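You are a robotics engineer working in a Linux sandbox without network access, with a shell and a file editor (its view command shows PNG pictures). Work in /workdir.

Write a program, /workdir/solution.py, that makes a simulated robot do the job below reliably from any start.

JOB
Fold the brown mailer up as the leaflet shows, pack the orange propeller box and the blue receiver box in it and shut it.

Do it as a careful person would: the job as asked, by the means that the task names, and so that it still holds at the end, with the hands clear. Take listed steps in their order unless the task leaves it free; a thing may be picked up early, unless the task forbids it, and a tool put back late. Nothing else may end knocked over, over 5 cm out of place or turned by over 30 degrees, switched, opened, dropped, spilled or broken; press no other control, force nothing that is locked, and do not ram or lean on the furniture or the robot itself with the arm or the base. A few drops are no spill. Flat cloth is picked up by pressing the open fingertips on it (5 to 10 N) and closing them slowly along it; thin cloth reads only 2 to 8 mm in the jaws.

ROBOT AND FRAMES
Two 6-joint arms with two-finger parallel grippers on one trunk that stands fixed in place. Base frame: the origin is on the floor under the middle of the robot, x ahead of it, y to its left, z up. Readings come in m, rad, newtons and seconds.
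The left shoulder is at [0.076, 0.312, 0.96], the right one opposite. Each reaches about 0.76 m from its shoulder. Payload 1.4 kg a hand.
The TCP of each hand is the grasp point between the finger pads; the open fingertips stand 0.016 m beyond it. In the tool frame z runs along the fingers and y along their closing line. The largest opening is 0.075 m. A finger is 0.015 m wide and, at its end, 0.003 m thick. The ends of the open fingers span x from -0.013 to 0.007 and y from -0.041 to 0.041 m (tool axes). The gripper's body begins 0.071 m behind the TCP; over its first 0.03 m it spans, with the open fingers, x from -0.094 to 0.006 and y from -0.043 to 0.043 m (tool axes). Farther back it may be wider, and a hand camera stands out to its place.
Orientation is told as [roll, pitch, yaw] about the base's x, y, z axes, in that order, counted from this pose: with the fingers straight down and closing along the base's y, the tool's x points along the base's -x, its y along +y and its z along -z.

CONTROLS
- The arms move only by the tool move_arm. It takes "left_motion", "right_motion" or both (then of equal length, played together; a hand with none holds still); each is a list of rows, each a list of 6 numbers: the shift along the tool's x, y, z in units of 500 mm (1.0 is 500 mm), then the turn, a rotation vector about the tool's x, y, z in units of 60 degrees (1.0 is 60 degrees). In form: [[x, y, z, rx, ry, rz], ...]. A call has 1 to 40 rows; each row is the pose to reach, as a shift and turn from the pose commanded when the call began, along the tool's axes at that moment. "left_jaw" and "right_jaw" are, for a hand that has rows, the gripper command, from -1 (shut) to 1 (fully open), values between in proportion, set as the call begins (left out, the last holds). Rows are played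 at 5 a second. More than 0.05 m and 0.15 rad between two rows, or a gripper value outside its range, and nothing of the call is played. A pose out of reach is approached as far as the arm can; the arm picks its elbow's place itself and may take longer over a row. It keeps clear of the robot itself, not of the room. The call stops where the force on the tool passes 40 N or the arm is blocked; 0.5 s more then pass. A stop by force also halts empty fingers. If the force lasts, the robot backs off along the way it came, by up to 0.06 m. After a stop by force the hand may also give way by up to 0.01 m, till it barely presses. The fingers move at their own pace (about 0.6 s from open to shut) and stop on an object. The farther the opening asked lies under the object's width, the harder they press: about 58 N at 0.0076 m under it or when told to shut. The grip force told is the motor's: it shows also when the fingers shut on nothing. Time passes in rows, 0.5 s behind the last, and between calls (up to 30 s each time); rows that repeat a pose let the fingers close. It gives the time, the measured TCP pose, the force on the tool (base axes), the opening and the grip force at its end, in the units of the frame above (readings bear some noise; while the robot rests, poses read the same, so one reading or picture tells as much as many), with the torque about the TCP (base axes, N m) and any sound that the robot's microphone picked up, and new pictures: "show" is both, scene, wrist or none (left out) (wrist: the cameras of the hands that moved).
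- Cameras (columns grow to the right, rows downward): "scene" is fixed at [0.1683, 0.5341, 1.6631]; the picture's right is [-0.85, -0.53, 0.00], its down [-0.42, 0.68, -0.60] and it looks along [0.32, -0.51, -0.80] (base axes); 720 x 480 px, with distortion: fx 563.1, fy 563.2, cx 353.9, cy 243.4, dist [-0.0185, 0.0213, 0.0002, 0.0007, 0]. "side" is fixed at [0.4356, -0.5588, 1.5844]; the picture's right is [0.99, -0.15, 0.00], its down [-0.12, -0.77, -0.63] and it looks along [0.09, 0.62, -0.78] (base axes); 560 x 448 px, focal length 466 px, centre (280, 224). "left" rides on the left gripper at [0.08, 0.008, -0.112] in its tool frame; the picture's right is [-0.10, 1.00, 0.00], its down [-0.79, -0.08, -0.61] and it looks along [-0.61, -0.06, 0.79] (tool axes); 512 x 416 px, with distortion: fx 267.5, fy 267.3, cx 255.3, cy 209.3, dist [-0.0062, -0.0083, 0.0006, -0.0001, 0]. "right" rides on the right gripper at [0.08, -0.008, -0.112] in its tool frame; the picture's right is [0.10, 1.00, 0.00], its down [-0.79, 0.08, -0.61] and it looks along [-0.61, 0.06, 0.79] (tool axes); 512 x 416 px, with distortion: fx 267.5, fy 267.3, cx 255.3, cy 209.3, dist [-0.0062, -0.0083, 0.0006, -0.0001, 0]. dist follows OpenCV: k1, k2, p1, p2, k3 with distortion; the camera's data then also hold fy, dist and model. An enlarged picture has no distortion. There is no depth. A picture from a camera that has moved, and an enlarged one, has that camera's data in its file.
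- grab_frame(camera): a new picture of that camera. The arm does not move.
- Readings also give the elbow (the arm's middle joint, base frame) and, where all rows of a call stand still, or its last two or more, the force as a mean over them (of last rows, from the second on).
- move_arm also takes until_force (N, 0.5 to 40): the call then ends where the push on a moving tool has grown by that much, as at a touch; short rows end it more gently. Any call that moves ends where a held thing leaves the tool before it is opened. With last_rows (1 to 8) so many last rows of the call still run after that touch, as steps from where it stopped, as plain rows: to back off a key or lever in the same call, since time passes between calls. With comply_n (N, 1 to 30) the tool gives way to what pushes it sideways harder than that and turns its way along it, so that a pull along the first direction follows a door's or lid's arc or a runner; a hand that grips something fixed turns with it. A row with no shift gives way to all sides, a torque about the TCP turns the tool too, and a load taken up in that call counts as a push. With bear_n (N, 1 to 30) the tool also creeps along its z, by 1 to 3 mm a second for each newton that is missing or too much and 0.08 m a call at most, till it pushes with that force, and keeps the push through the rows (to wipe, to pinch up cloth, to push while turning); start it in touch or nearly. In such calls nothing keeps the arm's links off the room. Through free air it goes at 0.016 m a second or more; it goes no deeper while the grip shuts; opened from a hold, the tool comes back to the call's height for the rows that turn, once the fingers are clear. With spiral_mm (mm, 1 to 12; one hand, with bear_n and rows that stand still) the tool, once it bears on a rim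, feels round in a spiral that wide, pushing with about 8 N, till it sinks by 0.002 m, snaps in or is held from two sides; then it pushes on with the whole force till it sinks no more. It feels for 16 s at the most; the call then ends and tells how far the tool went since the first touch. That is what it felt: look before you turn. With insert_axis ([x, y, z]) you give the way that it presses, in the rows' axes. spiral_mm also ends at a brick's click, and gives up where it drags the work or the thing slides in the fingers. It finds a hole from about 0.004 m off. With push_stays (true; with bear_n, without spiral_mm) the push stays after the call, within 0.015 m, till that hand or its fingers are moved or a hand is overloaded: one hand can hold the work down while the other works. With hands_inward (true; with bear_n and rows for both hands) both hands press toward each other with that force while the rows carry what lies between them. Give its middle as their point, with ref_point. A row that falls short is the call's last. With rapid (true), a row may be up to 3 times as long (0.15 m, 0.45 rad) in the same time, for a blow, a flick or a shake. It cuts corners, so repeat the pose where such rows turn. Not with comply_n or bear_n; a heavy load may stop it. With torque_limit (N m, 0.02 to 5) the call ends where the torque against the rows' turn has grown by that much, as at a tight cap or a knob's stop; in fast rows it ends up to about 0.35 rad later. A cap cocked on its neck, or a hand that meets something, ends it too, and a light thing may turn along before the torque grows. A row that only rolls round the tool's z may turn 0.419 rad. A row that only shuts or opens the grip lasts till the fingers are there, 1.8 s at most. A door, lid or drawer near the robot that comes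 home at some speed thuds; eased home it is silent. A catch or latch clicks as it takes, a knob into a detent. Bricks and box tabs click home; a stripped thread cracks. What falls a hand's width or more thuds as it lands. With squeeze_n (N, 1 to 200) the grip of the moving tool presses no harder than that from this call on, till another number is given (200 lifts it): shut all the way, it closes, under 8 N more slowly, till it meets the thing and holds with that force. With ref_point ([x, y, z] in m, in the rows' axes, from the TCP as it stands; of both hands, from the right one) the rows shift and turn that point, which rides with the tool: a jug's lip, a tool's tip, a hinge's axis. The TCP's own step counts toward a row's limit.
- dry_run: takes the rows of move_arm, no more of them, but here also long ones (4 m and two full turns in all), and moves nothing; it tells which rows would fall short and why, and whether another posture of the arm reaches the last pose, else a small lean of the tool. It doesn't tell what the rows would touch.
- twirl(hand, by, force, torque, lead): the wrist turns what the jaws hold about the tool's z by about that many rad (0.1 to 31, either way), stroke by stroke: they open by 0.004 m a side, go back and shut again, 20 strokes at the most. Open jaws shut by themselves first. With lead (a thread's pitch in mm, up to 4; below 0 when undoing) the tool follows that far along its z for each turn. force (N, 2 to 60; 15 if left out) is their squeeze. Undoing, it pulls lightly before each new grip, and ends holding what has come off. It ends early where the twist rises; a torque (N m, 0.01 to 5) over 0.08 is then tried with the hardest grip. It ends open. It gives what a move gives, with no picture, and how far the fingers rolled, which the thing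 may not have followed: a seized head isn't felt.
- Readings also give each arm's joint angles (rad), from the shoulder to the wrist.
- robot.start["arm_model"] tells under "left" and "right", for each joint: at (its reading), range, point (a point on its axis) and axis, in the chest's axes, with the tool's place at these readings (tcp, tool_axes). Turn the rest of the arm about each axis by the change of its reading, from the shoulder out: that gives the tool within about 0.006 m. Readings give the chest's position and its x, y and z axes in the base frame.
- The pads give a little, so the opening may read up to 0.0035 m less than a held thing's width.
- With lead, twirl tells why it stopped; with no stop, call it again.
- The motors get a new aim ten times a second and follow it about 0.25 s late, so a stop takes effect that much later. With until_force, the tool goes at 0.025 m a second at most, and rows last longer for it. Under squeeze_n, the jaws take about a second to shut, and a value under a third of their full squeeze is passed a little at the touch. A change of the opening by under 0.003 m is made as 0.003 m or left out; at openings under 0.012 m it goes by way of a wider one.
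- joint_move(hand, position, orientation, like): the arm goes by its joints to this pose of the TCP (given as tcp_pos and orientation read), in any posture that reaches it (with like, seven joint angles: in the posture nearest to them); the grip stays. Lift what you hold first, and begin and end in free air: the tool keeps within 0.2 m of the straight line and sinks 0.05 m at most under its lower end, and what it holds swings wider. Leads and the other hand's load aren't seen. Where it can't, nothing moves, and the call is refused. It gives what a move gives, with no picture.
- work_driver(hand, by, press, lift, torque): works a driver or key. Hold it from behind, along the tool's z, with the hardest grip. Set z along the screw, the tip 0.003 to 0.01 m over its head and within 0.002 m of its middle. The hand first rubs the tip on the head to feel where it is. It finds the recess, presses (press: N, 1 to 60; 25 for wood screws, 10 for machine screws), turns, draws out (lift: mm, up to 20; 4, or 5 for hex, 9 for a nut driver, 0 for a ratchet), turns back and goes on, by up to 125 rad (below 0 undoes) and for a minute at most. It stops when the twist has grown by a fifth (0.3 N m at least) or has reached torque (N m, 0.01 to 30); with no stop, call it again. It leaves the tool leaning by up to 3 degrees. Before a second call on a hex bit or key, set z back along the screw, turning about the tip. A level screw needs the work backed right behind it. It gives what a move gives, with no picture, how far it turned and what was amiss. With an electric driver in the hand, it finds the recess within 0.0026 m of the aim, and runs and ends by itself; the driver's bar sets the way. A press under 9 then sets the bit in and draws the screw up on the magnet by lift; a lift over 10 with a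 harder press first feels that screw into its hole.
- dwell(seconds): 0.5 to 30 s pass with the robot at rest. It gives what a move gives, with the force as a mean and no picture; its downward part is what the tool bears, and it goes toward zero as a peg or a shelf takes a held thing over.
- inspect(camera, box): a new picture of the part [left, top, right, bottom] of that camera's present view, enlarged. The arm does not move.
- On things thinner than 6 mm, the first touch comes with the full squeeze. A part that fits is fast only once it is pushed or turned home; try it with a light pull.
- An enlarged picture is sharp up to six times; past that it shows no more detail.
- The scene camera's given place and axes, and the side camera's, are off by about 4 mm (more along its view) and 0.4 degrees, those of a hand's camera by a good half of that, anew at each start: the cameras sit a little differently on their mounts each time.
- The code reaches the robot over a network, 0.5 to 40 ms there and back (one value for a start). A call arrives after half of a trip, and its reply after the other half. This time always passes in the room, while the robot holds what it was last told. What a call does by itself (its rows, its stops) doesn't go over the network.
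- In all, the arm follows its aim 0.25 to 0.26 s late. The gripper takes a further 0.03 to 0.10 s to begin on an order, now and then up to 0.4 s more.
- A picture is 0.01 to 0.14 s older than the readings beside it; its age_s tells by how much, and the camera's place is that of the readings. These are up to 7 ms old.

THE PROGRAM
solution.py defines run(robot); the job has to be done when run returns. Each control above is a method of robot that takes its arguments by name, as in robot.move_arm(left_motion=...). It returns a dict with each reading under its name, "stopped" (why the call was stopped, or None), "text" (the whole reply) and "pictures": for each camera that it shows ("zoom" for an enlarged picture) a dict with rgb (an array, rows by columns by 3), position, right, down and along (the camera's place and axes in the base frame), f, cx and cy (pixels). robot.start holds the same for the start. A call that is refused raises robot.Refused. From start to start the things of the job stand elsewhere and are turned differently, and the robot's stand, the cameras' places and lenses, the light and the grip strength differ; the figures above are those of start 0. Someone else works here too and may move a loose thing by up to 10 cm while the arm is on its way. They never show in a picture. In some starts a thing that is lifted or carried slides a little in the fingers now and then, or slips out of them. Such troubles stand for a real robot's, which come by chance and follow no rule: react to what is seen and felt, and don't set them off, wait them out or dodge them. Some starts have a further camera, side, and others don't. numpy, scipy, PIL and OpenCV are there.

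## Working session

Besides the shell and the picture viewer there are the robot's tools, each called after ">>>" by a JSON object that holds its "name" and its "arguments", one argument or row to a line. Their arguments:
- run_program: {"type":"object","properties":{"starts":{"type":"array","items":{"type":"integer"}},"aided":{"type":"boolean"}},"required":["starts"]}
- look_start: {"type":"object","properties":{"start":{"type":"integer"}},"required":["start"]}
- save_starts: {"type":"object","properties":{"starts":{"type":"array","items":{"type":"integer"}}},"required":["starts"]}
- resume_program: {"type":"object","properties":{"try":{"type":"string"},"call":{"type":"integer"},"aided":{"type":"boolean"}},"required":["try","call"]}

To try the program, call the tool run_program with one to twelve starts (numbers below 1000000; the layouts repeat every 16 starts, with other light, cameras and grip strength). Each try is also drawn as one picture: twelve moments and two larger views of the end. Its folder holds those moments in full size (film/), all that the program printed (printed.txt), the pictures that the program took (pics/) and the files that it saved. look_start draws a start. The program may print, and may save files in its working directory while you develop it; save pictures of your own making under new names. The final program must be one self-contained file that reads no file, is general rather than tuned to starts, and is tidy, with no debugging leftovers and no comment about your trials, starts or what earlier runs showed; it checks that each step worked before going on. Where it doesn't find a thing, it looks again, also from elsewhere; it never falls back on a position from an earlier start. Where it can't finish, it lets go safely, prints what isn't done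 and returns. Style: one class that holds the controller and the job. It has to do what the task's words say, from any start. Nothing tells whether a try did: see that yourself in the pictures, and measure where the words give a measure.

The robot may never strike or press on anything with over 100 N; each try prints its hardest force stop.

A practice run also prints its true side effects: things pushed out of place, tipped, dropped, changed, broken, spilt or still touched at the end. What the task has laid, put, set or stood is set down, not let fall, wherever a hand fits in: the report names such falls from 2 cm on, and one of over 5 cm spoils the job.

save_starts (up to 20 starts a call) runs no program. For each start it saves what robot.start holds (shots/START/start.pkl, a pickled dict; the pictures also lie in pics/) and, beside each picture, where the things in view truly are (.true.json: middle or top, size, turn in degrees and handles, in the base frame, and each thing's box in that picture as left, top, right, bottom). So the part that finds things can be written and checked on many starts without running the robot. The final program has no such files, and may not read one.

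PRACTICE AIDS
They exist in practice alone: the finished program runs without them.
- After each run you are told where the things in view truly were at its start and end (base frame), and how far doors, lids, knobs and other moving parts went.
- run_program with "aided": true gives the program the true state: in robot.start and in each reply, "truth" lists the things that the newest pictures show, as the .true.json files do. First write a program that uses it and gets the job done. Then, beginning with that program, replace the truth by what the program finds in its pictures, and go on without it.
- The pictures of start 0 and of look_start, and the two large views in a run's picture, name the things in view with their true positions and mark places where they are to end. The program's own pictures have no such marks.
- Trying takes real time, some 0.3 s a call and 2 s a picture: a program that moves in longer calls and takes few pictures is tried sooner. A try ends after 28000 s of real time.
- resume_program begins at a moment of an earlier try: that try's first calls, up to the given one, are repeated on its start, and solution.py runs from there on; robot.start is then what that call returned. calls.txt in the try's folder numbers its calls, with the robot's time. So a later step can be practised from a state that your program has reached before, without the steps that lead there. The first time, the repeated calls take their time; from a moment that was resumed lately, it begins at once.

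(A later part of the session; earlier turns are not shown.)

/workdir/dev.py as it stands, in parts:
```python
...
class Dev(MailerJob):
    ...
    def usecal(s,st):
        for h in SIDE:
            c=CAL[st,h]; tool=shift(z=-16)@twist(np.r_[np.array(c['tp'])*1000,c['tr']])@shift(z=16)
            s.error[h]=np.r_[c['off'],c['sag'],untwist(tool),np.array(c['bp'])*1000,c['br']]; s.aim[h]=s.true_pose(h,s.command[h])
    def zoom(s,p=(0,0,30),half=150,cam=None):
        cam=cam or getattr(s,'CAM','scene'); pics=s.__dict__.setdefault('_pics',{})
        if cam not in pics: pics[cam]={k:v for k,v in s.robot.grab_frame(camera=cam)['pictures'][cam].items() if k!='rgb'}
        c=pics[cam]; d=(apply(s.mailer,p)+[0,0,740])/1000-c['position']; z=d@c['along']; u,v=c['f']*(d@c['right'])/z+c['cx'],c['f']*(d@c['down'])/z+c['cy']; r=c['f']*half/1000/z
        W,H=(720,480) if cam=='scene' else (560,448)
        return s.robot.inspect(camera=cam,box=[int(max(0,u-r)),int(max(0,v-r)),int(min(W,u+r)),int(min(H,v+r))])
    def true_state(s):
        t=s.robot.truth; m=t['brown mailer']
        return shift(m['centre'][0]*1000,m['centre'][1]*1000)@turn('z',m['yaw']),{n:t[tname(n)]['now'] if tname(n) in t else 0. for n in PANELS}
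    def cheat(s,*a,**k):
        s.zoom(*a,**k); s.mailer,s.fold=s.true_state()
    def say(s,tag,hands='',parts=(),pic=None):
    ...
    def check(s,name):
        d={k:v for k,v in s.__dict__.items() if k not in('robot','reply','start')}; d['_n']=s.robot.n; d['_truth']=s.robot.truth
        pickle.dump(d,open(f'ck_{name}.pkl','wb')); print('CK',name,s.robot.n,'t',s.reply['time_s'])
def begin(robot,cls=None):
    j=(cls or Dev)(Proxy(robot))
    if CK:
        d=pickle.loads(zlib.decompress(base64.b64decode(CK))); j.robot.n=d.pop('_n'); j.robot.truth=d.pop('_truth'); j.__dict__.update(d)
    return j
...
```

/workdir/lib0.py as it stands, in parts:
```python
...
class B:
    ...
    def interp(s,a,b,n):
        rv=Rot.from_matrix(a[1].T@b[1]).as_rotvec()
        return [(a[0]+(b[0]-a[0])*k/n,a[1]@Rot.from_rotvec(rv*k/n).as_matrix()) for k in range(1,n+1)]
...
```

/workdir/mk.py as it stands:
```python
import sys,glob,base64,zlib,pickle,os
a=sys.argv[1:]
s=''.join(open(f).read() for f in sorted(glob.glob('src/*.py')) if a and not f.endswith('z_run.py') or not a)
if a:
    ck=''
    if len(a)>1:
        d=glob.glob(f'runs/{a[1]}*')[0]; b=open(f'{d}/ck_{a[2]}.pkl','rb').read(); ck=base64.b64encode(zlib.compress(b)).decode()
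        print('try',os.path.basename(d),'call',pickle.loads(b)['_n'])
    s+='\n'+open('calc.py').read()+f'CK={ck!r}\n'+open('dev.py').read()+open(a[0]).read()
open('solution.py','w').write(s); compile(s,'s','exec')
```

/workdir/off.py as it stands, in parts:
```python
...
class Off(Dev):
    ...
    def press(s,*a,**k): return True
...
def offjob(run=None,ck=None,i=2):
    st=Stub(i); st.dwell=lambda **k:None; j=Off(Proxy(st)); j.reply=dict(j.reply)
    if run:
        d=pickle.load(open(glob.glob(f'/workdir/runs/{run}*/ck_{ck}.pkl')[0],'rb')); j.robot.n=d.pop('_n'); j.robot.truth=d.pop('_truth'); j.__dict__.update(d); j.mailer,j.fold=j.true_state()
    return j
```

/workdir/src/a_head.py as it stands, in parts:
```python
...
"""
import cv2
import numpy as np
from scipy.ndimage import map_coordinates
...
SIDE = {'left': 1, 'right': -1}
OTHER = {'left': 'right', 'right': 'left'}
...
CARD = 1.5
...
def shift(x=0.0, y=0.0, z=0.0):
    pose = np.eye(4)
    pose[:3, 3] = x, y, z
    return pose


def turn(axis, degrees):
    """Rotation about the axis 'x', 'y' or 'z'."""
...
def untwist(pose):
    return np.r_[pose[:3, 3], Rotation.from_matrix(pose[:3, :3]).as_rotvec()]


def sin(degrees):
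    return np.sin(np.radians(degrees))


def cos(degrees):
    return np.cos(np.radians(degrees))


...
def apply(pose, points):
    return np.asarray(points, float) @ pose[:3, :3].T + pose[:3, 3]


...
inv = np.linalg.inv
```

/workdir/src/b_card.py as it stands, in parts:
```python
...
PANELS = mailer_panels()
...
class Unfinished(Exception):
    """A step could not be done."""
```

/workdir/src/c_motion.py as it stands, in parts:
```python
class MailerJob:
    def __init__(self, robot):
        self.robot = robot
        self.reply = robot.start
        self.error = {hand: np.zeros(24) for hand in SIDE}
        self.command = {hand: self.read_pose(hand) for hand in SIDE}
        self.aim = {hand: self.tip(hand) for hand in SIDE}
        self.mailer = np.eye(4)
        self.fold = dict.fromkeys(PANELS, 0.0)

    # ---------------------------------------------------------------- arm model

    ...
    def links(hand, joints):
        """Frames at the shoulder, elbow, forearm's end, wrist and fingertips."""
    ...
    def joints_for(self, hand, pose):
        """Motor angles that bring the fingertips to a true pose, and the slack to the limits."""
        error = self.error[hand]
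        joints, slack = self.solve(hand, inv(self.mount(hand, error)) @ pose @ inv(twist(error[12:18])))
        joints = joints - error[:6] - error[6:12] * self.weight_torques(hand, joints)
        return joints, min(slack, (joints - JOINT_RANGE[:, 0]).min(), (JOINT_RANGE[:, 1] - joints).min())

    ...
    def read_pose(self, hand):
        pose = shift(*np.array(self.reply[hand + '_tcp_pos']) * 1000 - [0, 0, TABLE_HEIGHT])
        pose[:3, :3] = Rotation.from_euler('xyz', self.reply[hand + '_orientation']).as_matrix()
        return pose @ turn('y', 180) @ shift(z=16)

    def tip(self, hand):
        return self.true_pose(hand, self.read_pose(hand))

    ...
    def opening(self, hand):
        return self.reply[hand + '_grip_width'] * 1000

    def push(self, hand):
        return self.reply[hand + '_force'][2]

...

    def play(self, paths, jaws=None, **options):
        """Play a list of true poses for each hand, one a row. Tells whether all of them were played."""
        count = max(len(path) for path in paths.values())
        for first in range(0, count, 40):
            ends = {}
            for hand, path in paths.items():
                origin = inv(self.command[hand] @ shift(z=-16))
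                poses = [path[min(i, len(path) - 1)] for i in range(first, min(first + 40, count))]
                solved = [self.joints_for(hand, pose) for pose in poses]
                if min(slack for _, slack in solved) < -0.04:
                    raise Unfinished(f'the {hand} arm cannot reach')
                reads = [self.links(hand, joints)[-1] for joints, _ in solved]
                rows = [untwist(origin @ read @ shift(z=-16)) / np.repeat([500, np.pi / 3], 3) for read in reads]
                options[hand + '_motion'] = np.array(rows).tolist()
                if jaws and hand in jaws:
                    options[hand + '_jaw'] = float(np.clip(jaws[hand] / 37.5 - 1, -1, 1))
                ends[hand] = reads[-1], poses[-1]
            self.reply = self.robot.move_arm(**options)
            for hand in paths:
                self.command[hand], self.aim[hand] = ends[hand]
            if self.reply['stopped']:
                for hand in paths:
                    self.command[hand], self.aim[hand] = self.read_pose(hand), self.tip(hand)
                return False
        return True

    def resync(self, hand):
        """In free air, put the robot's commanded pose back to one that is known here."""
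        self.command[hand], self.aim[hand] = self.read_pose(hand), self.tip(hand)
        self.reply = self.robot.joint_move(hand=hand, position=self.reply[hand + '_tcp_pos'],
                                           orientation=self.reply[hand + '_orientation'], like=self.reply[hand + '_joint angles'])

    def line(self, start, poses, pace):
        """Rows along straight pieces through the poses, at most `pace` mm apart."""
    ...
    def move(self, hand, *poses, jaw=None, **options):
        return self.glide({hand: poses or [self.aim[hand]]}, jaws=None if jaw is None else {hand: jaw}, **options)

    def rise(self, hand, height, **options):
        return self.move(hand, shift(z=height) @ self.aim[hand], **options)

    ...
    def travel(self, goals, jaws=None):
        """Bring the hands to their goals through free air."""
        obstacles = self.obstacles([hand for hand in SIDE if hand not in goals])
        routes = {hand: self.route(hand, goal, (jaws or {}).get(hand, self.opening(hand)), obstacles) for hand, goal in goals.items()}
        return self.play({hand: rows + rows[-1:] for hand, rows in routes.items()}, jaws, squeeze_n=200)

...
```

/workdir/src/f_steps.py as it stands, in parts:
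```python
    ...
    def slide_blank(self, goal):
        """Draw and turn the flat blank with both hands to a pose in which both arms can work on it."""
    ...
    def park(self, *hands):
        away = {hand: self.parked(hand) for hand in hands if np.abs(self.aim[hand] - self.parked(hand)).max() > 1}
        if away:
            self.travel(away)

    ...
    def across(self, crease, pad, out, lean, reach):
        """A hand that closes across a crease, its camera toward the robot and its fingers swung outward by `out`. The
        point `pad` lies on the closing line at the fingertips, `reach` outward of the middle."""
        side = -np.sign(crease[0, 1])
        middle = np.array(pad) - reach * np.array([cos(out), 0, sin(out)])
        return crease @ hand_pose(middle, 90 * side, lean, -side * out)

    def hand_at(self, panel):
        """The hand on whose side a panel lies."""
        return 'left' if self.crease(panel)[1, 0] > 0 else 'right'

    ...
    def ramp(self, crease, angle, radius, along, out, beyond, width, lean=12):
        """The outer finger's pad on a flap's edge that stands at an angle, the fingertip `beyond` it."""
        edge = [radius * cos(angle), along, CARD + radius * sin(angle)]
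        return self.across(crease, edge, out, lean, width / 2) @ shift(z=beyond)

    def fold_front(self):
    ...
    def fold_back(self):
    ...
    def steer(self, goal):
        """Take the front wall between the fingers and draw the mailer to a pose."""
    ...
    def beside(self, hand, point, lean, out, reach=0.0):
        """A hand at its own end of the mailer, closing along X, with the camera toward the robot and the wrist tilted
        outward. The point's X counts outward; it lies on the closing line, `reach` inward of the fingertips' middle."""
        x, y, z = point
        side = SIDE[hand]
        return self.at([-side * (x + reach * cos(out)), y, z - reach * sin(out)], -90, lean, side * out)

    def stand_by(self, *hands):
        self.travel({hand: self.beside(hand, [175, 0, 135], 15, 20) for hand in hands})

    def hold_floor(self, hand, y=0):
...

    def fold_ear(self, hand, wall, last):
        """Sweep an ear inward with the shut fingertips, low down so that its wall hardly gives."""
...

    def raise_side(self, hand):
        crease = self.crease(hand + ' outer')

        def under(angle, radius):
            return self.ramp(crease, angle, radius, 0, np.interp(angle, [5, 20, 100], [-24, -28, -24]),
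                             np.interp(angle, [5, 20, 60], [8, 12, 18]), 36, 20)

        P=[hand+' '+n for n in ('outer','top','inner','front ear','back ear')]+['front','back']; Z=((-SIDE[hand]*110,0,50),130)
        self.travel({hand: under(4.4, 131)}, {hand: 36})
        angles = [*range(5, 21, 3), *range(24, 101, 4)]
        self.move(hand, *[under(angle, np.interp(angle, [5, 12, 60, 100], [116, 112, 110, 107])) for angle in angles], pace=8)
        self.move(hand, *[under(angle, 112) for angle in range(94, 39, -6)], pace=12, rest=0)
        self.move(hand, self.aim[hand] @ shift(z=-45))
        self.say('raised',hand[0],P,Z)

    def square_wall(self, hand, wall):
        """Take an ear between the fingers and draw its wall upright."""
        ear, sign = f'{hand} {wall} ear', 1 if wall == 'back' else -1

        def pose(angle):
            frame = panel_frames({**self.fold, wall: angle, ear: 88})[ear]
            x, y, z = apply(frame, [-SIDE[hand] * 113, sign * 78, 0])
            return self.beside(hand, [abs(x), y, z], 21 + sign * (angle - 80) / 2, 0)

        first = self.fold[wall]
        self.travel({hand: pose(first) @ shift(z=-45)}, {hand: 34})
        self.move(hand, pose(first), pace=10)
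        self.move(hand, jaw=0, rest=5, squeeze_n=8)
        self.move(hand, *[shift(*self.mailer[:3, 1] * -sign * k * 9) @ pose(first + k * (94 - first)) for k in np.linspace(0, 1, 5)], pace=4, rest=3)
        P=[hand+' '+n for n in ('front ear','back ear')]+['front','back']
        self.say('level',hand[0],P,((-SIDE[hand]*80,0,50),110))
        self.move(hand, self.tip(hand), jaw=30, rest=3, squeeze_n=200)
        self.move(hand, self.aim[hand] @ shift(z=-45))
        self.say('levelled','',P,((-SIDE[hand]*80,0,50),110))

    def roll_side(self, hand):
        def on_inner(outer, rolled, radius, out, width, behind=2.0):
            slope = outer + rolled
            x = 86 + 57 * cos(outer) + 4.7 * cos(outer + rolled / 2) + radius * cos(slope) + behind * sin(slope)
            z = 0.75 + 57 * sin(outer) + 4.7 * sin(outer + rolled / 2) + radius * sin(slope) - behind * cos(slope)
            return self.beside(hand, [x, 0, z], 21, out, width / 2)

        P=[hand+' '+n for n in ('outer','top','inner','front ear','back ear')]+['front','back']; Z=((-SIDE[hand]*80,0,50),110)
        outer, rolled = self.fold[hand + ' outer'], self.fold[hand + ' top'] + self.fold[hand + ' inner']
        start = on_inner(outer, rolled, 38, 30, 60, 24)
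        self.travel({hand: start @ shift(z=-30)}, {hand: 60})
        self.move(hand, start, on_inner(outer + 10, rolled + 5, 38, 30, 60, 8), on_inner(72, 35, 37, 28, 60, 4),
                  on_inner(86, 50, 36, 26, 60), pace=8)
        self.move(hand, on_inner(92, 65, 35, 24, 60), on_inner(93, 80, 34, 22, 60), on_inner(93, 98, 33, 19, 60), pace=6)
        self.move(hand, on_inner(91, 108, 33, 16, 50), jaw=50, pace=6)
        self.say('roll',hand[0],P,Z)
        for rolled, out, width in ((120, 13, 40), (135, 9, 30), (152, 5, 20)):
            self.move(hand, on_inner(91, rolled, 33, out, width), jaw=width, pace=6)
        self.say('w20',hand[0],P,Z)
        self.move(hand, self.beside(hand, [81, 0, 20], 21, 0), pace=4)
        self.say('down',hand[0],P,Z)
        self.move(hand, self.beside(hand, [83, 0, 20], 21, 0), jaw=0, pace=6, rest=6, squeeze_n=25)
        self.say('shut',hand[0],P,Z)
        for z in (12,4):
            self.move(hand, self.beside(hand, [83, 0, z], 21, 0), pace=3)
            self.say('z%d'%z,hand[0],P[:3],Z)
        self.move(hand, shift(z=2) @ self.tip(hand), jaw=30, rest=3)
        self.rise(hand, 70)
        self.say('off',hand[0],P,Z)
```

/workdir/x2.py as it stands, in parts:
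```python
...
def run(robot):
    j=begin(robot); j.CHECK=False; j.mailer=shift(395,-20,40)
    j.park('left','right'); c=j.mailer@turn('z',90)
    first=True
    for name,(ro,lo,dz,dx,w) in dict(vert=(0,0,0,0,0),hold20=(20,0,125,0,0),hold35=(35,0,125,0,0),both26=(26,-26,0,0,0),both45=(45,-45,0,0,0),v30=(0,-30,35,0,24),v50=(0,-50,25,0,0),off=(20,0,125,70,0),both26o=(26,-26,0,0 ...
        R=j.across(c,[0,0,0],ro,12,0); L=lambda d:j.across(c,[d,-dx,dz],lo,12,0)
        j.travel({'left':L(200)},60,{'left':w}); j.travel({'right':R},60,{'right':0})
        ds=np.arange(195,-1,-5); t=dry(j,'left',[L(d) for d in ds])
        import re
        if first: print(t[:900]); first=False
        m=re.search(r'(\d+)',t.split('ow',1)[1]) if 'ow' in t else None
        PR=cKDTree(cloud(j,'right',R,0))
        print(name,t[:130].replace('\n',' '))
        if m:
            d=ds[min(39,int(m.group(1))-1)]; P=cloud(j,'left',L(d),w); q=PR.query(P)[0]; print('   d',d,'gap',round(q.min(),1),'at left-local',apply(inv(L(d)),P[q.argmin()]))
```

>>> {"name": "resume_program", "arguments": {
  "try": "049_start2",
  "call": 277,
  "aided": true
}}

```text
start 2: the program ran to its end; ended at 517 s after 37 calls; force stops 0; side effects: spares mailer is still touched; spares mailer right inner is still touched; picture: runs/050_start2/film.png
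truly, at the start (base frame, m): brown mailer middle [0.392, -0.06, 0.741], turned -84.0 degrees; orange propeller box middle [0.579, 0.179, 0.748], turned 143.0 degrees; brown mailer inside top [0.396, -0.06, 0.742], turned -84.0 degrees; blue receiver box middle [0.53, -0.328, 0.748], turned -76.0 degrees; arm middle [0.406, 0.555, 0.763], turned -140.0 degrees; gold thumb nut middle [0.459, 0.546, 0.768], turned -90.0 degrees; top deck middle [0.459, 0.6, 0.766], turned -90.0 degrees; carbon bottom plate middle [0.459, 0.6, 0.754], turned -90.0 degrees; scrap tray middle [0.469, 0.345, 0.755], turned -90.0 degrees; arm middle [0.512, 0.555, 0.763], turned -40.0 degrees; arm middle [0.406, 0.645, 0.763], turned 140.0 degrees; gold thumb nut middle [0.459, 0.654, 0.768], turned -90.0 degrees; quadcopter motor middle [0.334, -0.57, 0.754], turned 30.0 degrees; quadcopter motor middle [0.334, -0.635, 0.754], turned -50.0 degrees; yellow flight battery middle [0.409, -0.565, 0.75], turned -78.0 degrees; arm middle [0.512, 0.645, 0.763], turned 40.0 degrees
truly, at the end (base frame, m): brown mailer middle [0.441, -0.109, 0.741], turned -91.0 degrees; orange propeller box middle [0.579, 0.179, 0.748], turned 143.0 degrees; brown mailer inside top [0.445, -0.109, 0.742], turned -91.0 degrees; blue receiver box middle [0.53, -0.328, 0.748], turned -76.0 degrees; brown mailer right inner wall middle [0.439, -0.207, 0.799], turned to 43.6 degrees (shut 90.0, open 0.0); brown mailer front wall middle [0.389, -0.109, 0.769], turned to 89.0 degrees (shut 90.0, open 0.0); brown mailer right wall top middle [0.439, -0.233, 0.785], turned to 63.6 degrees (shut 90.0, open 0.0); brown mailer back wall middle [0.5, -0.11, 0.768], turned to 73.8 degrees (shut 90.0, open 0.0); brown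 mailer right back ear middle [0.477, -0.191, 0.773], turned to 94.5 degrees (shut 90.0, open 0.0); brown mailer right outer wall middle [0.439, -0.214, 0.762], turned to 47.7 degrees (shut 90.0, open 0.0); brown mailer left front ear middle [0.412, -0.023, 0.768], turned to 84.3 degrees (shut 90.0, open 0.0); brown mailer left back ear middle [0.479, -0.025, 0.773], turned to 86.0 degrees (shut 90.0, open 0.0); brown mailer left outer wall middle [0.442, 0.0, 0.758], turned to 35.7 degrees (shut 90.0, open 0.0); brown mailer right front ear middle [0.369, -0.203, 0.767], turned to -58.9 degrees (shut 90.0, open 0.0); brown mailer right lid wing middle [0.538, -0.209, 0.836], turned to 0.1 degrees (shut 90.0, open 0.0); brown mailer left wall top middle [0.442, 0.025, 0.776], turned to 3.3 degrees (shut 90.0, open 0.0)
truly, parts that move: brown mailer front wall turns from 90 (shut) to 0 (open) degrees: 92 at the start, 89 to 92 on the way, 89 at the end; brown mailer back wall turns from 90 (shut) to 0 (open) degrees: 84.2 at the start, 73.8 to 90.7 on the way, 73.8 at the end; brown mailer left front ear turns from 90 (shut) to 0 (open) degrees: 88.1 at the start, 84.3 to 88.1 on the way, 84.3 at the end; brown mailer left back ear turns from 90 (shut) to 0 (open) degrees: 86 at the start, 85.9 to 86.7 on the way, 86 at the end; brown mailer right inner wall turns from 90 (shut) to 0 (open) degrees: 7.7 at the start, 7.7 to 73.5 on the way, 43.6 at the end; brown mailer left outer wall turns from 90 (shut) to 0 (open) degrees: 36.3 at the start, 35.7 to 36.3 on the way, 35.7 at the end; brown mailer right back ear turns from 90 (shut) to 0 (open) degrees: 89.8 at the start, 88.9 to 166.1 on the way, 94.5 at the end; brown mailer right wall top turns from 90 (shut)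 to 0 (open) degrees: 23.7 at the start, 23.7 to 101.5 on the way, 63.6 at the end
STOP 278 stopped in row 5 (right hand): the held thing left the tool; the commanded pose is now the measured one
280 shut r [82.4 -0.4 28.8] e [-1.6 -0.4 -1.2] F [ 0.  1. -1.] w 15.6 [90.2, 94.3, 70.0, 89.7] [1. 1.] 0 0
282 z22 r [82.5 -1.  26.5] e [-1.5 -1.   4.5] F [ 2. -3. 12.] w 15.6 [90.4, 93.1, 71.5] [1. 1.] 0 0
284 z14 r [83.3 -0.7 23. ] e [-0.7 -0.7  9. ] F [ 0. -5. 24.] w 16.0 [90.4, 92.6, 72.3] [1. 1.] 0 0
286 z8 r [83.8 -0.9 18.4] e [-0.2 -0.9 10.4] F [ 2. -6. 30.] w 16.3 [90.4, 91.6, 73.5] [1. 1.] 0 0
289 off r [82.8 -1.4 89.2] e [-1.  -0.5 -0.3] F [ 0.  1. -1.] w 30.4 [51.3, 58.2, 40.5, 88.9] [3. 1.] 0 0
294 f8 r [81.9 -1.  64.8] e [-1.1 -1.   4.7] F [-1. -2.  8.] w 0.0 [49.1, 68.1, 48.9] [3. 1.] 0 0
297 f16 r [81.7 -1.1 63.6] e [-1.3 -1.1  7. ] F [-0. -0. 15.] w 0.0 [49.9, 60.5, 57.0] [3. 1.] 0 0
302 f24 r [79.4 -1.3 61.3] e [-3.6 -1.3 11.9] F [ 1. -2. 24.] w 0.0 [53.1, 53.1, 64.5] [3. 1.] 0 0
311 f32 r [74.9 -4.8 53.2] e [-8.1 -4.8 15.3] F [-0. -4. 32.] w 0.0 [59.3, 52.3, 65.7] [3. 1.] 0 0
313 off r [83.  -1.8 77.2] e [-0.  -1.8 -0.7] F [-0.  0. -1.] w 0.0 [47.7, 63.6, 43.6, 94.6] [3. 2.] 0 0
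```

```bash
cd /workdir; cat > x3.py <<'E'
def go(j):
    hand='right'; self=j
    P=[hand+' '+n for n in ('outer','top','inner','back ear')]; Z=((-SIDE[hand]*80,0,50),110)
    for i in range(2): self.move(hand, self.beside(hand, [84, 0, 22], 21, 0), jaw=0, pace=6, rest=6, squeeze_n=30)
    self.say('shut',hand[0],P,Z); j.check('shut')
    self.move(hand, jaw=0, rest=3, squeeze_n=14)
    for z in (16,10,4):
        self.move(hand, self.beside(hand, [84, 0, z], 21, 0), pace=3)
        self.say('z%d'%z,hand[0],P[:3],Z)
    self.move(hand, shift(z=1) @ self.tip(hand), jaw=30, rest=3, squeeze_n=200)
    self.rise(hand, 70)
    self.say('off',hand[0],P,Z)
    self.move(hand, self.beside(hand, [83, 0, 66], 10, 0), jaw=0, rest=4)
    for f in (8,16,24,32):
        self.press([hand],f); self.say('f%d'%f,hand[0],P[:3],Z)
    self.rise(hand, 40)
    self.say('off',hand[0],P,Z)
    j.robot.grab_frame(camera='right')
def run(robot): go(begin(robot))
E
python mk.py x3.py 049 down
```

```text
try 049_start2 call 277
```

>>> {"name": "resume_program", "arguments": {
  "try": "049_start2",
  "call": 277,
  "aided": true
}}

```text
start 2: the program ran to its end; ended at 530 s after 53 calls; force stops 0; side effects: spares mailer is still touched; spares mailer lid is still touched; spares mailer right inner is still touched; picture: runs/051_start2/film.png
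truly, at the start (base frame, m): brown mailer middle [0.392, -0.06, 0.741], turned -84.0 degrees; orange propeller box middle [0.579, 0.179, 0.748], turned 143.0 degrees; brown mailer inside top [0.396, -0.06, 0.742], turned -84.0 degrees; blue receiver box middle [0.53, -0.328, 0.748], turned -76.0 degrees; arm middle [0.406, 0.555, 0.763], turned -140.0 degrees; gold thumb nut middle [0.459, 0.546, 0.768], turned -90.0 degrees; top deck middle [0.459, 0.6, 0.766], turned -90.0 degrees; carbon bottom plate middle [0.459, 0.6, 0.754], turned -90.0 degrees; scrap tray middle [0.469, 0.345, 0.755], turned -90.0 degrees; arm middle [0.512, 0.555, 0.763], turned -40.0 degrees; arm middle [0.406, 0.645, 0.763], turned 140.0 degrees; gold thumb nut middle [0.459, 0.654, 0.768], turned -90.0 degrees; quadcopter motor middle [0.334, -0.57, 0.754], turned 30.0 degrees; quadcopter motor middle [0.334, -0.635, 0.754], turned -50.0 degrees; yellow flight battery middle [0.409, -0.565, 0.75], turned -78.0 degrees; arm middle [0.512, 0.645, 0.763], turned 40.0 degrees
truly, at the end (base frame, m): brown mailer middle [0.441, -0.113, 0.741], turned -91.0 degrees; orange propeller box middle [0.579, 0.179, 0.748], turned 143.0 degrees; brown mailer inside top [0.445, -0.113, 0.742], turned -91.0 degrees; blue receiver box middle [0.53, -0.328, 0.748], turned -76.0 degrees; brown mailer right inner wall middle [0.44, -0.194, 0.77], turned to 82.9 degrees (shut 90.0, open 0.0); brown mailer right outer wall middle [0.44, -0.199, 0.77], turned to 89.5 degrees (shut 90.0, open 0.0); brown mailer right wall top middle [0.44, -0.196, 0.798], turned to 96.4 degrees (shut 90.0, open 0.0); brown mailer right back ear middle [0.469, -0.197, 0.769], turned to 89.4 degrees (shut 90.0, open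 0.0); brown mailer front wall middle [0.39, -0.112, 0.769], turned to 89.0 degrees (shut 90.0, open 0.0); brown mailer back wall middle [0.493, -0.114, 0.77], turned to 87.7 degrees (shut 90.0, open 0.0); brown mailer right front ear middle [0.369, -0.206, 0.767], turned to -58.8 degrees (shut 90.0, open 0.0); brown mailer left front ear middle [0.413, -0.027, 0.768], turned to 84.3 degrees (shut 90.0, open 0.0); brown mailer left back ear middle [0.473, -0.028, 0.769], turned to 85.8 degrees (shut 90.0, open 0.0); brown mailer left outer wall middle [0.443, -0.004, 0.758], turned to 35.9 degrees (shut 90.0, open 0.0); brown mailer right lid wing middle [0.52, -0.213, 0.841], turned to -1.5 degrees (shut 90.0, open 0.0); brown mailer left wall top middle [0.444, 0.021, 0.776], turned to 3.3 degrees (shut 90.0, open 0.0)
truly, parts that move: brown mailer right inner wall turns from 90 (shut) to 0 (open) degrees: 60.5 at the start, 60.5 to 108 on the way, 82.9 at the end; brown mailer right outer wall turns from 90 (shut) to 0 (open) degrees: 90.2 at the start, 89.5 to 90.4 on the way, 89.5 at the end; brown mailer right wall top turns from 90 (shut) to 0 (open) degrees: 101.5 at the start, 72.3 to 101.5 on the way, 96.4 at the end; brown mailer right back ear turns from 90 (shut) to 0 (open) degrees: 89.7 at the start, 89.4 to 90 on the way, 89.4 at the end; brown mailer front wall turns from 90 (shut) to 0 (open) degrees: 89 at the start, 89 to 89 on the way, 89 at the end; brown mailer back wall turns from 90 (shut) to 0 (open) degrees: 85.7 at the start, 85.6 to 87.8 on the way, 87.7 at the end; brown mailer left front ear turns from 90 (shut) to 0 (open) degrees: 84.4 at the start, 84.3 to 84.4 on the way, 84.3 at the end; brown mailer right front ear turns from 90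 (shut) to 0 (open) degrees: -58.9 at the start, -58.9 to -58.8 on the way, -58.8 at the end
280 shut r [86.7  1.8 20.7] e [ 2.7  1.8 -1.3] F [ 1.  1. -5.] w 5.7 [90.3, 72.3, 108.0, 89.8] [2. 1.] 0 0
CK shut 280 t 495.3
283 z16 r [87.1  1.9 19.1] e [3.1 1.9 3.1] F [ 2. -3.  7.] w 6.1 [90.4, 72.6, 107.7] [3. 1.] 0 0
285 z10 r [88.2  1.7 17.2] e [4.2 1.7 7.2] F [ 2. -6. 18.] w 6.1 [90.4, 77.1, 103.3] [3. 1.] 0 0
SOUND 286 -0.0007, 0.0002, 1.0]] heard: click
287 z4 r [87.4  2.4 12.5] e [3.4 2.4 8.5] F [ 3. -4. 23.] w 6.5 [90.4, 90.4, 90.1] [3. 1.] 0 0
290 off r [88.5  3.  81.7] e [ 1.1  0.7 -1.9] F [ 0.  0. -2.] w 30.0 [89.5, 89.8, 89.5, 89.4] [3. 1.] 0 0
303 f8 r [80.8 -0.3 40.1] e [-2.2 -0.3  0.5] F [ 1. -1.  2.] w 0.0 [89.5, 89.8, 89.5] [3. 2.] 0 0
313 f16 r [73.7  0.9 18. ] e [-9.3  0.9  5.4] F [-3.  2.  6.] w 0.0 [89.5, 89.8, 89.5] [4. 2.] 0 0
321 f24 r [68.7  3.5  3.7] e [-14.3   3.5  11. ] F [-5. -3. 22.] w 0.0 [89.5, 96.6, 83.8] [4. 2.] 0 0
327 f32 r [70.1 -0.3 -0.7] e [-12.9  -0.3  14. ] F [-4. -3. 31.] w 0.0 [89.5, 96.6, 83.5] [4. 2.] 0 0
329 off r [79.5 -2.4 25.1] e [-3.5 -2.4 -0.2] F [-1.  0. -1.] w 0.0 [89.5, 96.4, 82.9, 89.4] [7. 2.] 0 0
```

```bash
cd /workdir; cat > x3.py <<'E'
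def loosen(self, panel, along, length, lean, variant):
        hand, crease, width = self.hand_at(panel), self.crease(panel), 75
        P=[hand+' '+n for n in ('outer','top','inner')]; Z=((-SIDE[hand]*170,0,0),70)
        def log(t):
            self.zoom(*Z); f=self.true_state()[1]; T=inv(crease)@self.tip(hand); w=self.opening(hand); s=np.sign(T[0,1])
            print(t,'in',apply(T,[0,-s*w/2,0])[[0,2]],'out',apply(T,[0,s*w/2,0])[[0,2]],'w',round(w,1),'F',round(self.push(hand)),[f[n] for n in P])
        self.travel({hand: self.across(crease, [length + 5.5, along, 8], -1.2, lean, width / 2)}, {hand: width})
        self.press([hand], 15); log('down')
        self.move(hand, jaw=0, rest=7, squeeze_n=variant); log('shut')
        self.press([hand], 25); log('press')
        width, depth = self.opening(hand), self.aim[hand][2, 3] + 1.5
        inner = (inv(crease) @ self.tip(hand))[0, 3] - width / 2
        for out in np.arange(3, 37, 3):
            if self.opening(hand) < length - 4:
                break
            self.move(hand, self.across(crease, [inner, along, depth], out, lean, -width / 2), pace=6, rest=0,
                      squeeze_n=variant)
            depth -= np.clip((26 - self.push(hand)) / 6, -1, 1.5)
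            log(out)
        self.move(hand, shift(z=2) @ self.tip(hand), jaw=75, rest=4, squeeze_n=200)
        self.rise(hand, 40, rest=0); log('off')
def go(j):
    for h,v in (('left',10),('right',7)):
        j.stand_by(OTHER[h]); j.cheat()
        loosen(j,h+' inner',15*SIDE[h],56.1,20,v)
def run(robot): go(begin(robot))
E
python mk.py x3.py 044 B
```

```text
try 044_start2 call 116
```

>>> {"name": "resume_program", "arguments": {
  "try": "044_start2",
  "call": 116,
  "aided": true
}}

```text
start 2: the program ran to its end; ended at 296 s after 71 calls; force stops 0; side effects: none; picture: runs/052_start2/film.png
truly, at the start (base frame, m): brown mailer middle [0.392, -0.06, 0.741], turned -84.0 degrees; orange propeller box middle [0.579, 0.179, 0.748], turned 143.0 degrees; brown mailer inside top [0.396, -0.06, 0.742], turned -84.0 degrees; blue receiver box middle [0.53, -0.328, 0.748], turned -76.0 degrees; arm middle [0.406, 0.555, 0.763], turned -140.0 degrees; gold thumb nut middle [0.459, 0.546, 0.768], turned -90.0 degrees; top deck middle [0.459, 0.6, 0.766], turned -90.0 degrees; carbon bottom plate middle [0.459, 0.6, 0.754], turned -90.0 degrees; scrap tray middle [0.469, 0.345, 0.755], turned -90.0 degrees; arm middle [0.512, 0.555, 0.763], turned -40.0 degrees; arm middle [0.406, 0.645, 0.763], turned 140.0 degrees; gold thumb nut middle [0.459, 0.654, 0.768], turned -90.0 degrees; quadcopter motor middle [0.334, -0.57, 0.754], turned 30.0 degrees; quadcopter motor middle [0.334, -0.635, 0.754], turned -50.0 degrees; yellow flight battery middle [0.409, -0.565, 0.75], turned -78.0 degrees; arm middle [0.512, 0.645, 0.763], turned 40.0 degrees
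truly, at the end (base frame, m): brown mailer middle [0.407, -0.091, 0.741], turned -90.0 degrees; orange propeller box middle [0.579, 0.179, 0.748], turned 143.0 degrees; brown mailer inside top [0.411, -0.091, 0.742], turned -90.0 degrees; blue receiver box middle [0.53, -0.328, 0.748], turned -76.0 degrees; brown mailer right inner wall middle [0.407, -0.266, 0.744], turned to 5.5 degrees (shut 90.0, open 0.0); brown mailer right wall top middle [0.407, -0.236, 0.741], turned to 0.4 degrees (shut 90.0, open 0.0); brown mailer right outer wall middle [0.407, -0.205, 0.741], turned to -0.0 degrees (shut 90.0, open 0.0); brown mailer right front ear middle [0.342, -0.191, 0.768], turned to -39.8 degrees (shut 90.0, open 0.0); brown mailer right back ear middle [0.466, -0.196, 0.767], turned to -13.7 degrees (shut 90.0, open 0.0); brown mailer right lid wing middle [0.488, -0.189, 0.843], turned to 0.2 degrees (shut 90.0, open 0.0); brown mailer left lid wing middle [0.488, 0.008, 0.843], turned to 0.2 degrees (shut 90.0, open 0.0); brown mailer left inner wall middle [0.407, 0.084, 0.745], turned to 9.0 degrees (shut 90.0, open 0.0); brown mailer left wall top middle [0.407, 0.055, 0.741], turned to -1.4 degrees (shut 90.0, open 0.0); brown mailer left back ear middle [0.466, 0.014, 0.767], turned to -13.7 degrees (shut 90.0, open 0.0); brown mailer left front ear middle [0.342, 0.01, 0.768], turned to -39.8 degrees (shut 90.0, open 0.0); brown mailer left outer wall middle [0.407, 0.024, 0.741], turned to 0.1 degrees (shut 90.0, open 0.0)
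truly, parts that move: brown mailer right inner wall turns from 90 (shut) to 0 (open) degrees: -0 at the start, -0.5 to 21.8 on the way, 5.5 at the end; brown mailer right front ear turns from 90 (shut) to 0 (open) degrees: -0 at the start, -71.3 to 0.1 on the way, -39.8 at the end; brown mailer right wall top turns from 90 (shut) to 0 (open) degrees: -0 at the start, -0.1 to 12.7 on the way, 0.4 at the end; brown mailer right outer wall turns from 90 (shut) to 0 (open) degrees: -0 at the start, -0.2 to 0.3 on the way, -0 at the end; brown mailer left inner wall turns from 90 (shut) to 0 (open) degrees: -0 at the start, -0.9 to 34.1 on the way, 9 at the end; brown mailer right back ear turns from 90 (shut) to 0 (open) degrees: 0 at the start, -29 to 0.2 on the way, -13.7 at the end; brown mailer left wall top turns from 90 (shut) to 0 (open) degrees: -0 at the start, -2.5 to 12 on the way, -1.4 at the end; brown mailer left back ear turns from 90 (shut) to 0 (open) degrees: 0 at the start, -29 to 0.2 on the way, -13.7 at the end
down in [-12.4   3.5] out [62.5  2.3] w 74.9 F 14 [-0.0, 0.0, -0.0]
shut in [-5.2  3.1] out [57.9  2. ] w 63.1 F 16 [-0.1, 1.2, -0.9]
press in [-5.2  2. ] out [57.9  1.2] w 63.1 F 24 [-0.1, 1.2, -0.9]
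3 in [-4.9  2.6] out [58.1  5.5] w 63.1 F 20 [-0.2, 2.5, 1.6]
6 in [-4.8  2.2] out [58.   8.8] w 63.1 F 22 [-0.2, 4.0, 3.7]
9 in [-4.7  2.5] out [57.6 12.6] w 63.1 F 24 [-0.2, 5.7, 5.8]
12 in [-3.1  3. ] out [56.7 16. ] w 61.2 F 21 [-0.2, 6.4, 8.5]
15 in [-2.4  3.3] out [56.6 19.6] w 61.2 F 22 [-0.2, 7.9, 10.6]
18 in [-2.1  3.4] out [55.6 22.8] w 60.8 F 22 [-0.2, 9.5, 12.5]
21 in [-2.   3.4] out [54.1 25.8] w 60.4 F 24 [-0.2, 11.2, 14.3]
24 in [-2.   3.6] out [52.8 29.2] w 60.4 F 22 [-0.2, 12.0, 17.1]
27 in [-1.8  3.7] out [51.3 31.8] w 60.0 F 23 [-0.2, 12.0, 20.3]
30 in [5.2 5.2] out [49.1 32.5] w 51.7 F 21 [-0.2, -0.3, 34.1]
off in [-2.7 41.5] out [60.8 81.4] w 74.9 F 0 [0.1, -1.5, 8.9]
down in [-14.   6.] out [60.9  4.3] w 74.9 F 17 [-0.0, 0.1, 0.0]
shut in [-11.6   5.7] out [59.1  4.3] w 70.7 F 17 [-0.0, 0.5, -0.5]
press in [-11.6   5.1] out [59.1  3.7] w 70.7 F 26 [-0.0, 0.5, -0.5]
3 in [-12.7   5.4] out [57.9  8.5] w 70.7 F 23 [-0.1, 2.4, 2.0]
6 in [-13.1   5.2] out [57.2 12. ] w 70.7 F 25 [-0.1, 4.2, 4.0]
9 in [-12.7   5.4] out [56.9 15.6] w 70.3 F 27 [-0.2, 5.9, 5.9]
12 in [-10.1   5.9] out [55.5 19.4] w 66.9 F 25 [-0.2, 6.9, 8.8]
15 in [-7.6  5.8] out [54.7 22.8] w 64.6 F 25 [-0.2, 8.6, 11.1]
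18 in [-7.  6.] out [53.9 26.5] w 64.2 F 23 [-0.2, 10.3, 13.2]
21 in [-7.3  6.7] out [52.5 30. ] w 64.2 F 22 [-0.2, 12.1, 14.6]
24 in [-7.5  6.6] out [50.5 33.2] w 63.8 F 23 [-0.2, 12.7, 18.0]
27 in [-4.9  7. ] out [48.4 35.4] w 60.4 F 20 [-0.2, 11.6, 21.8]
30 in [0.8 8.3] out [40.1 32.1] w 46.0 F 9 [-0.1, 0.4, 5.5]
off in [-8.9 43.3] out [54.4 82.6] w 74.5 F -1 [-0.0, 0.4, 5.5]
```

```bash
cd /workdir; python - <<'E'
import re
s=open('src/c_motion.py').read()
a=s.index("    def play(self"); b=s.index("    def resync(self")
s=s[:a]+'''    def play(self, paths, jaws=None, **options):
        """Play a list of true poses for each hand, one a row. Tells whether all of them were played."""
        count = max(len(path) for path in paths.values())
        paths = {hand: path + path[-1:] * (count - len(path)) for hand, path in paths.items()}
        motions, ends = {}, {}
        for hand, path in paths.items():
            solved = [self.joints_for(hand, pose) for pose in path[:40]]
            if min(slack for _, slack in solved) < -0.04:
                raise Unfinished(f'the {hand} arm cannot reach')
            reads = [self.links(hand, joints)[-1] for joints, _ in solved]
            rows = [untwist(inv(self.command[hand] @ shift(z=-16)) @ read @ shift(z=-16)) for read in reads]
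            motions[hand + '_motion'] = (rows / np.repeat([500, np.pi / 3], 3)).tolist()
            if jaws and hand in jaws:
                motions[hand + '_jaw'] = float(np.clip(jaws[hand] / 37.5 - 1, -1, 1))
            ends[hand] = reads[-1], path[len(reads) - 1]
        self.reply = self.robot.move_arm(**motions, **options)
        self.clicks += 'click' in self.reply['text']
        stop, played = self.reply['stopped'], 40
        for hand in paths:
            self.command[hand], self.aim[hand] = (self.read_pose(hand), self.tip(hand)) if stop else ends[hand]
        if stop:
            if 'left the tool' not in stop:
                return False
            played = min(count - 1, int(re.search(r'row (\\d+)', stop).group(1)))
            paths = {hand: path[:played] + self.line(self.aim[hand], [path[played]], 20) + path[played + 1:]
                     for hand, path in paths.items()}
        return played >= count or self.play({hand: path[played:] for hand, path in paths.items()}, jaws, **options)

'''+s[b:]
s=s.replace("        self.fold = dict.fromkeys(PANELS, 0.0)\n","        self.fold = dict.fromkeys(PANELS, 0.0)\n        self.clicks = 0\n")
open('src/c_motion.py','w').write(s)
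s=open('src/a_head.py').read().replace("import cv2\n","import re\n\nimport cv2\n",1); open('src/a_head.py','w').write(s)
s=open('src/f_steps.py').read()
a=s.index("    def raise_side(self"); b=s.index("    def square_wall(self")
s=s[:a]+'''    def raise_side(self, hand):
        """Scoop the side flap up, then pinch it and break its upper crease, so that this crease leads in the roll."""
        crease = self.crease(hand + ' outer')

        def under(angle, radius):
            return self.ramp(crease, angle, radius, 0, np.interp(angle, [5, 20, 64], [-24, -28, -26]),
                             np.interp(angle, [5, 20, 60], [8, 12, 18]), 36, 20)

        def pinch(outer, slope, reach=0):
            top = [57 * cos(outer), -8 * crease[0, 1], CARD / 2 + 57 * sin(outer)]
            return self.across(crease, top, slope - 90, 20, reach) @ shift(z=3)

        P=[hand+' '+n for n in ('outer','top','inner','front ear','back ear')]+['front','back']; Z=((-SIDE[hand]*110,0,50),130)
        self.travel({hand: under(4.4, 131)}, {hand: 36})
        angles = [*range(5, 21, 3), *range(24, 65, 4)]
        self.move(hand, *[under(angle, np.interp(angle, [5, 12, 60], [116, 112, 110])) for angle in angles], pinch(62, 62, 14), pace=8)
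        self.say('deep',hand[0],P,Z)
        self.move(hand, pinch(62, 62), jaw=0, pace=4, rest=4, squeeze_n=20)
        self.say('pinch',hand[0],P,Z)
        self.move(hand, *[pinch(62 - 32 * k, 62 + 38 * k) for k in np.linspace(0, 1, 9)], pace=7, rest=2)
        self.say('bent',hand[0],P,Z)
        self.move(hand, pinch(34, 80), jaw=40, pace=10, squeeze_n=200)
        self.move(hand, self.aim[hand] @ shift(z=-80))
        self.say('raised',hand[0],P,Z)

'''+s[b:]
a=s.index("    def roll_side(self")
s=s[:a]+'''    def roll_side(self, hand):
        """Push the side flap up and over the ears with one finger, close the other on it, and draw its tab down."""
        def on_inner(outer, rolled, radius, out, width, behind=2.0):
            slope, top = outer + rolled, outer + min(90, 0.8 * rolled)
            x = 86 + 57 * cos(outer) + 4.7 * cos(top) + radius * cos(slope) + behind * sin(slope)
            z = CARD / 2 + 57 * sin(outer) + 4.7 * sin(top) + radius * sin(slope) - behind * cos(slope)
            return self.beside(hand, [x, 0, z], 21, out, width / 2)

        P=[hand+' '+n for n in ('outer','top','inner','front ear','back ear')]+['front','back']; Z=((-SIDE[hand]*80,0,50),110)
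        outer, rolled = self.fold[hand + ' outer'], self.fold[hand + ' top'] + self.fold[hand + ' inner']
        start = on_inner(outer, rolled, 38, 30, 60, 24)
        self.travel({hand: start @ shift(z=-30)}, {hand: 60})
        self.move(hand, start, on_inner(outer + 10, rolled + 3, 38, 30, 60, 8), on_inner(72, rolled + 5, 37, 28, 60, 4),
                  on_inner(86, max(50, rolled + 10), 36, 26, 60), on_inner(92, max(65, rolled + 15), 35, 24, 60),
                  on_inner(93, 98, 33, 19, 60), pace=7)
        self.say('roll',hand[0],P,Z)
        for rolled, out, width in ((108, 16, 50), (120, 13, 40), (135, 9, 30), (152, 5, 20)):
            self.move(hand, on_inner(91, rolled, 33, out, width), jaw=width, pace=6)
        self.say('w20',hand[0],P,Z)
        self.move(hand, self.beside(hand, [80, 0, 23], 21, 0), pace=5, rest=0)
        self.move(hand, self.beside(hand, [83, 0, 23], 21, 0), jaw=0, rest=6, squeeze_n=30)
        self.say('shut',hand[0],P,Z)
        clicks = self.clicks
        self.move(hand, jaw=0, rest=2, squeeze_n=14)
        for z in (14, 9, 4, -1):
            if self.clicks == clicks:
                self.move(hand, self.beside(hand, [83, 0, z], 21, 0), pace=3)
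                self.say('z%d'%z,hand[0],P[:3],Z)
        self.move(hand, shift(z=2) @ self.tip(hand), jaw=30, rest=3, squeeze_n=200)
        self.rise(hand, 70)
        self.say('off',hand[0],P,Z)
        return self.clicks > clicks
'''
open('src/f_steps.py','w').write(s)
E
cat > x1.py <<'E'
def both(j): j.cheat((110,0,30)); j.cheat((-110,0,30))
def go(j):
    j.mailer,j.fold=j.true_state(); j.mat=(265,-85)
    j.park('left','right')
    j.slide_blank(shift(395,-90)); j.check('placed')
    j.park('left'); j.loosen('front',-25,57.2,15); j.park('right'); j.cheat()
    j.loosen('tuck',0,52.8,15); j.say('loose','',['front','tuck','lid','back'],((0,200,0),100)); j.cheat(); j.check('looseA')
    j.fold_front(); j.park('left'); j.cheat(); j.check('front')
    j.fold_back(); j.check('back')
    j.cheat(); j.steer(shift(410,-90)@turn('z',-90)); j.say('steered','',['front','back','lid']); j.check('B')
    for h in SIDE:
        j.stand_by(OTHER[h])
        j.loosen(h+' inner',15*SIDE[h],56.1,20); j.say('loose','',[h+' '+n for n in ('outer','top','inner')],((-SIDE[h]*150,0,0),100)); j.cheat()
    j.check('loose')
    for h in SIDE:
        j.hold_floor(OTHER[h],-20); j.cheat((-SIDE[h]*80,0,30))
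        j.fold_ear(h,'back',146); j.cheat((-SIDE[h]*80,0,30)); j.fold_ear(h,'front',146)
    j.check('ears')
    for h in ('right','left'):
        j.hold_floor(OTHER[h]); both(j); j.raise_side(h)
    j.check('raised')
def run(robot):
    j=begin(robot); j.usecal(2); go(j)
E
python - <<'E'
s=open('/workdir/x1.py').read()
a=s.index("    j.mailer,j.fold=j.true"); b=s.index("    j.fold_front()")
open('/workdir/x3.py','w').write((s[:a]+s[b:]).replace("j.usecal(2); ",""))
E
python mk.py x3.py 044 looseA
```

```text
try 044_start2 call 61
```

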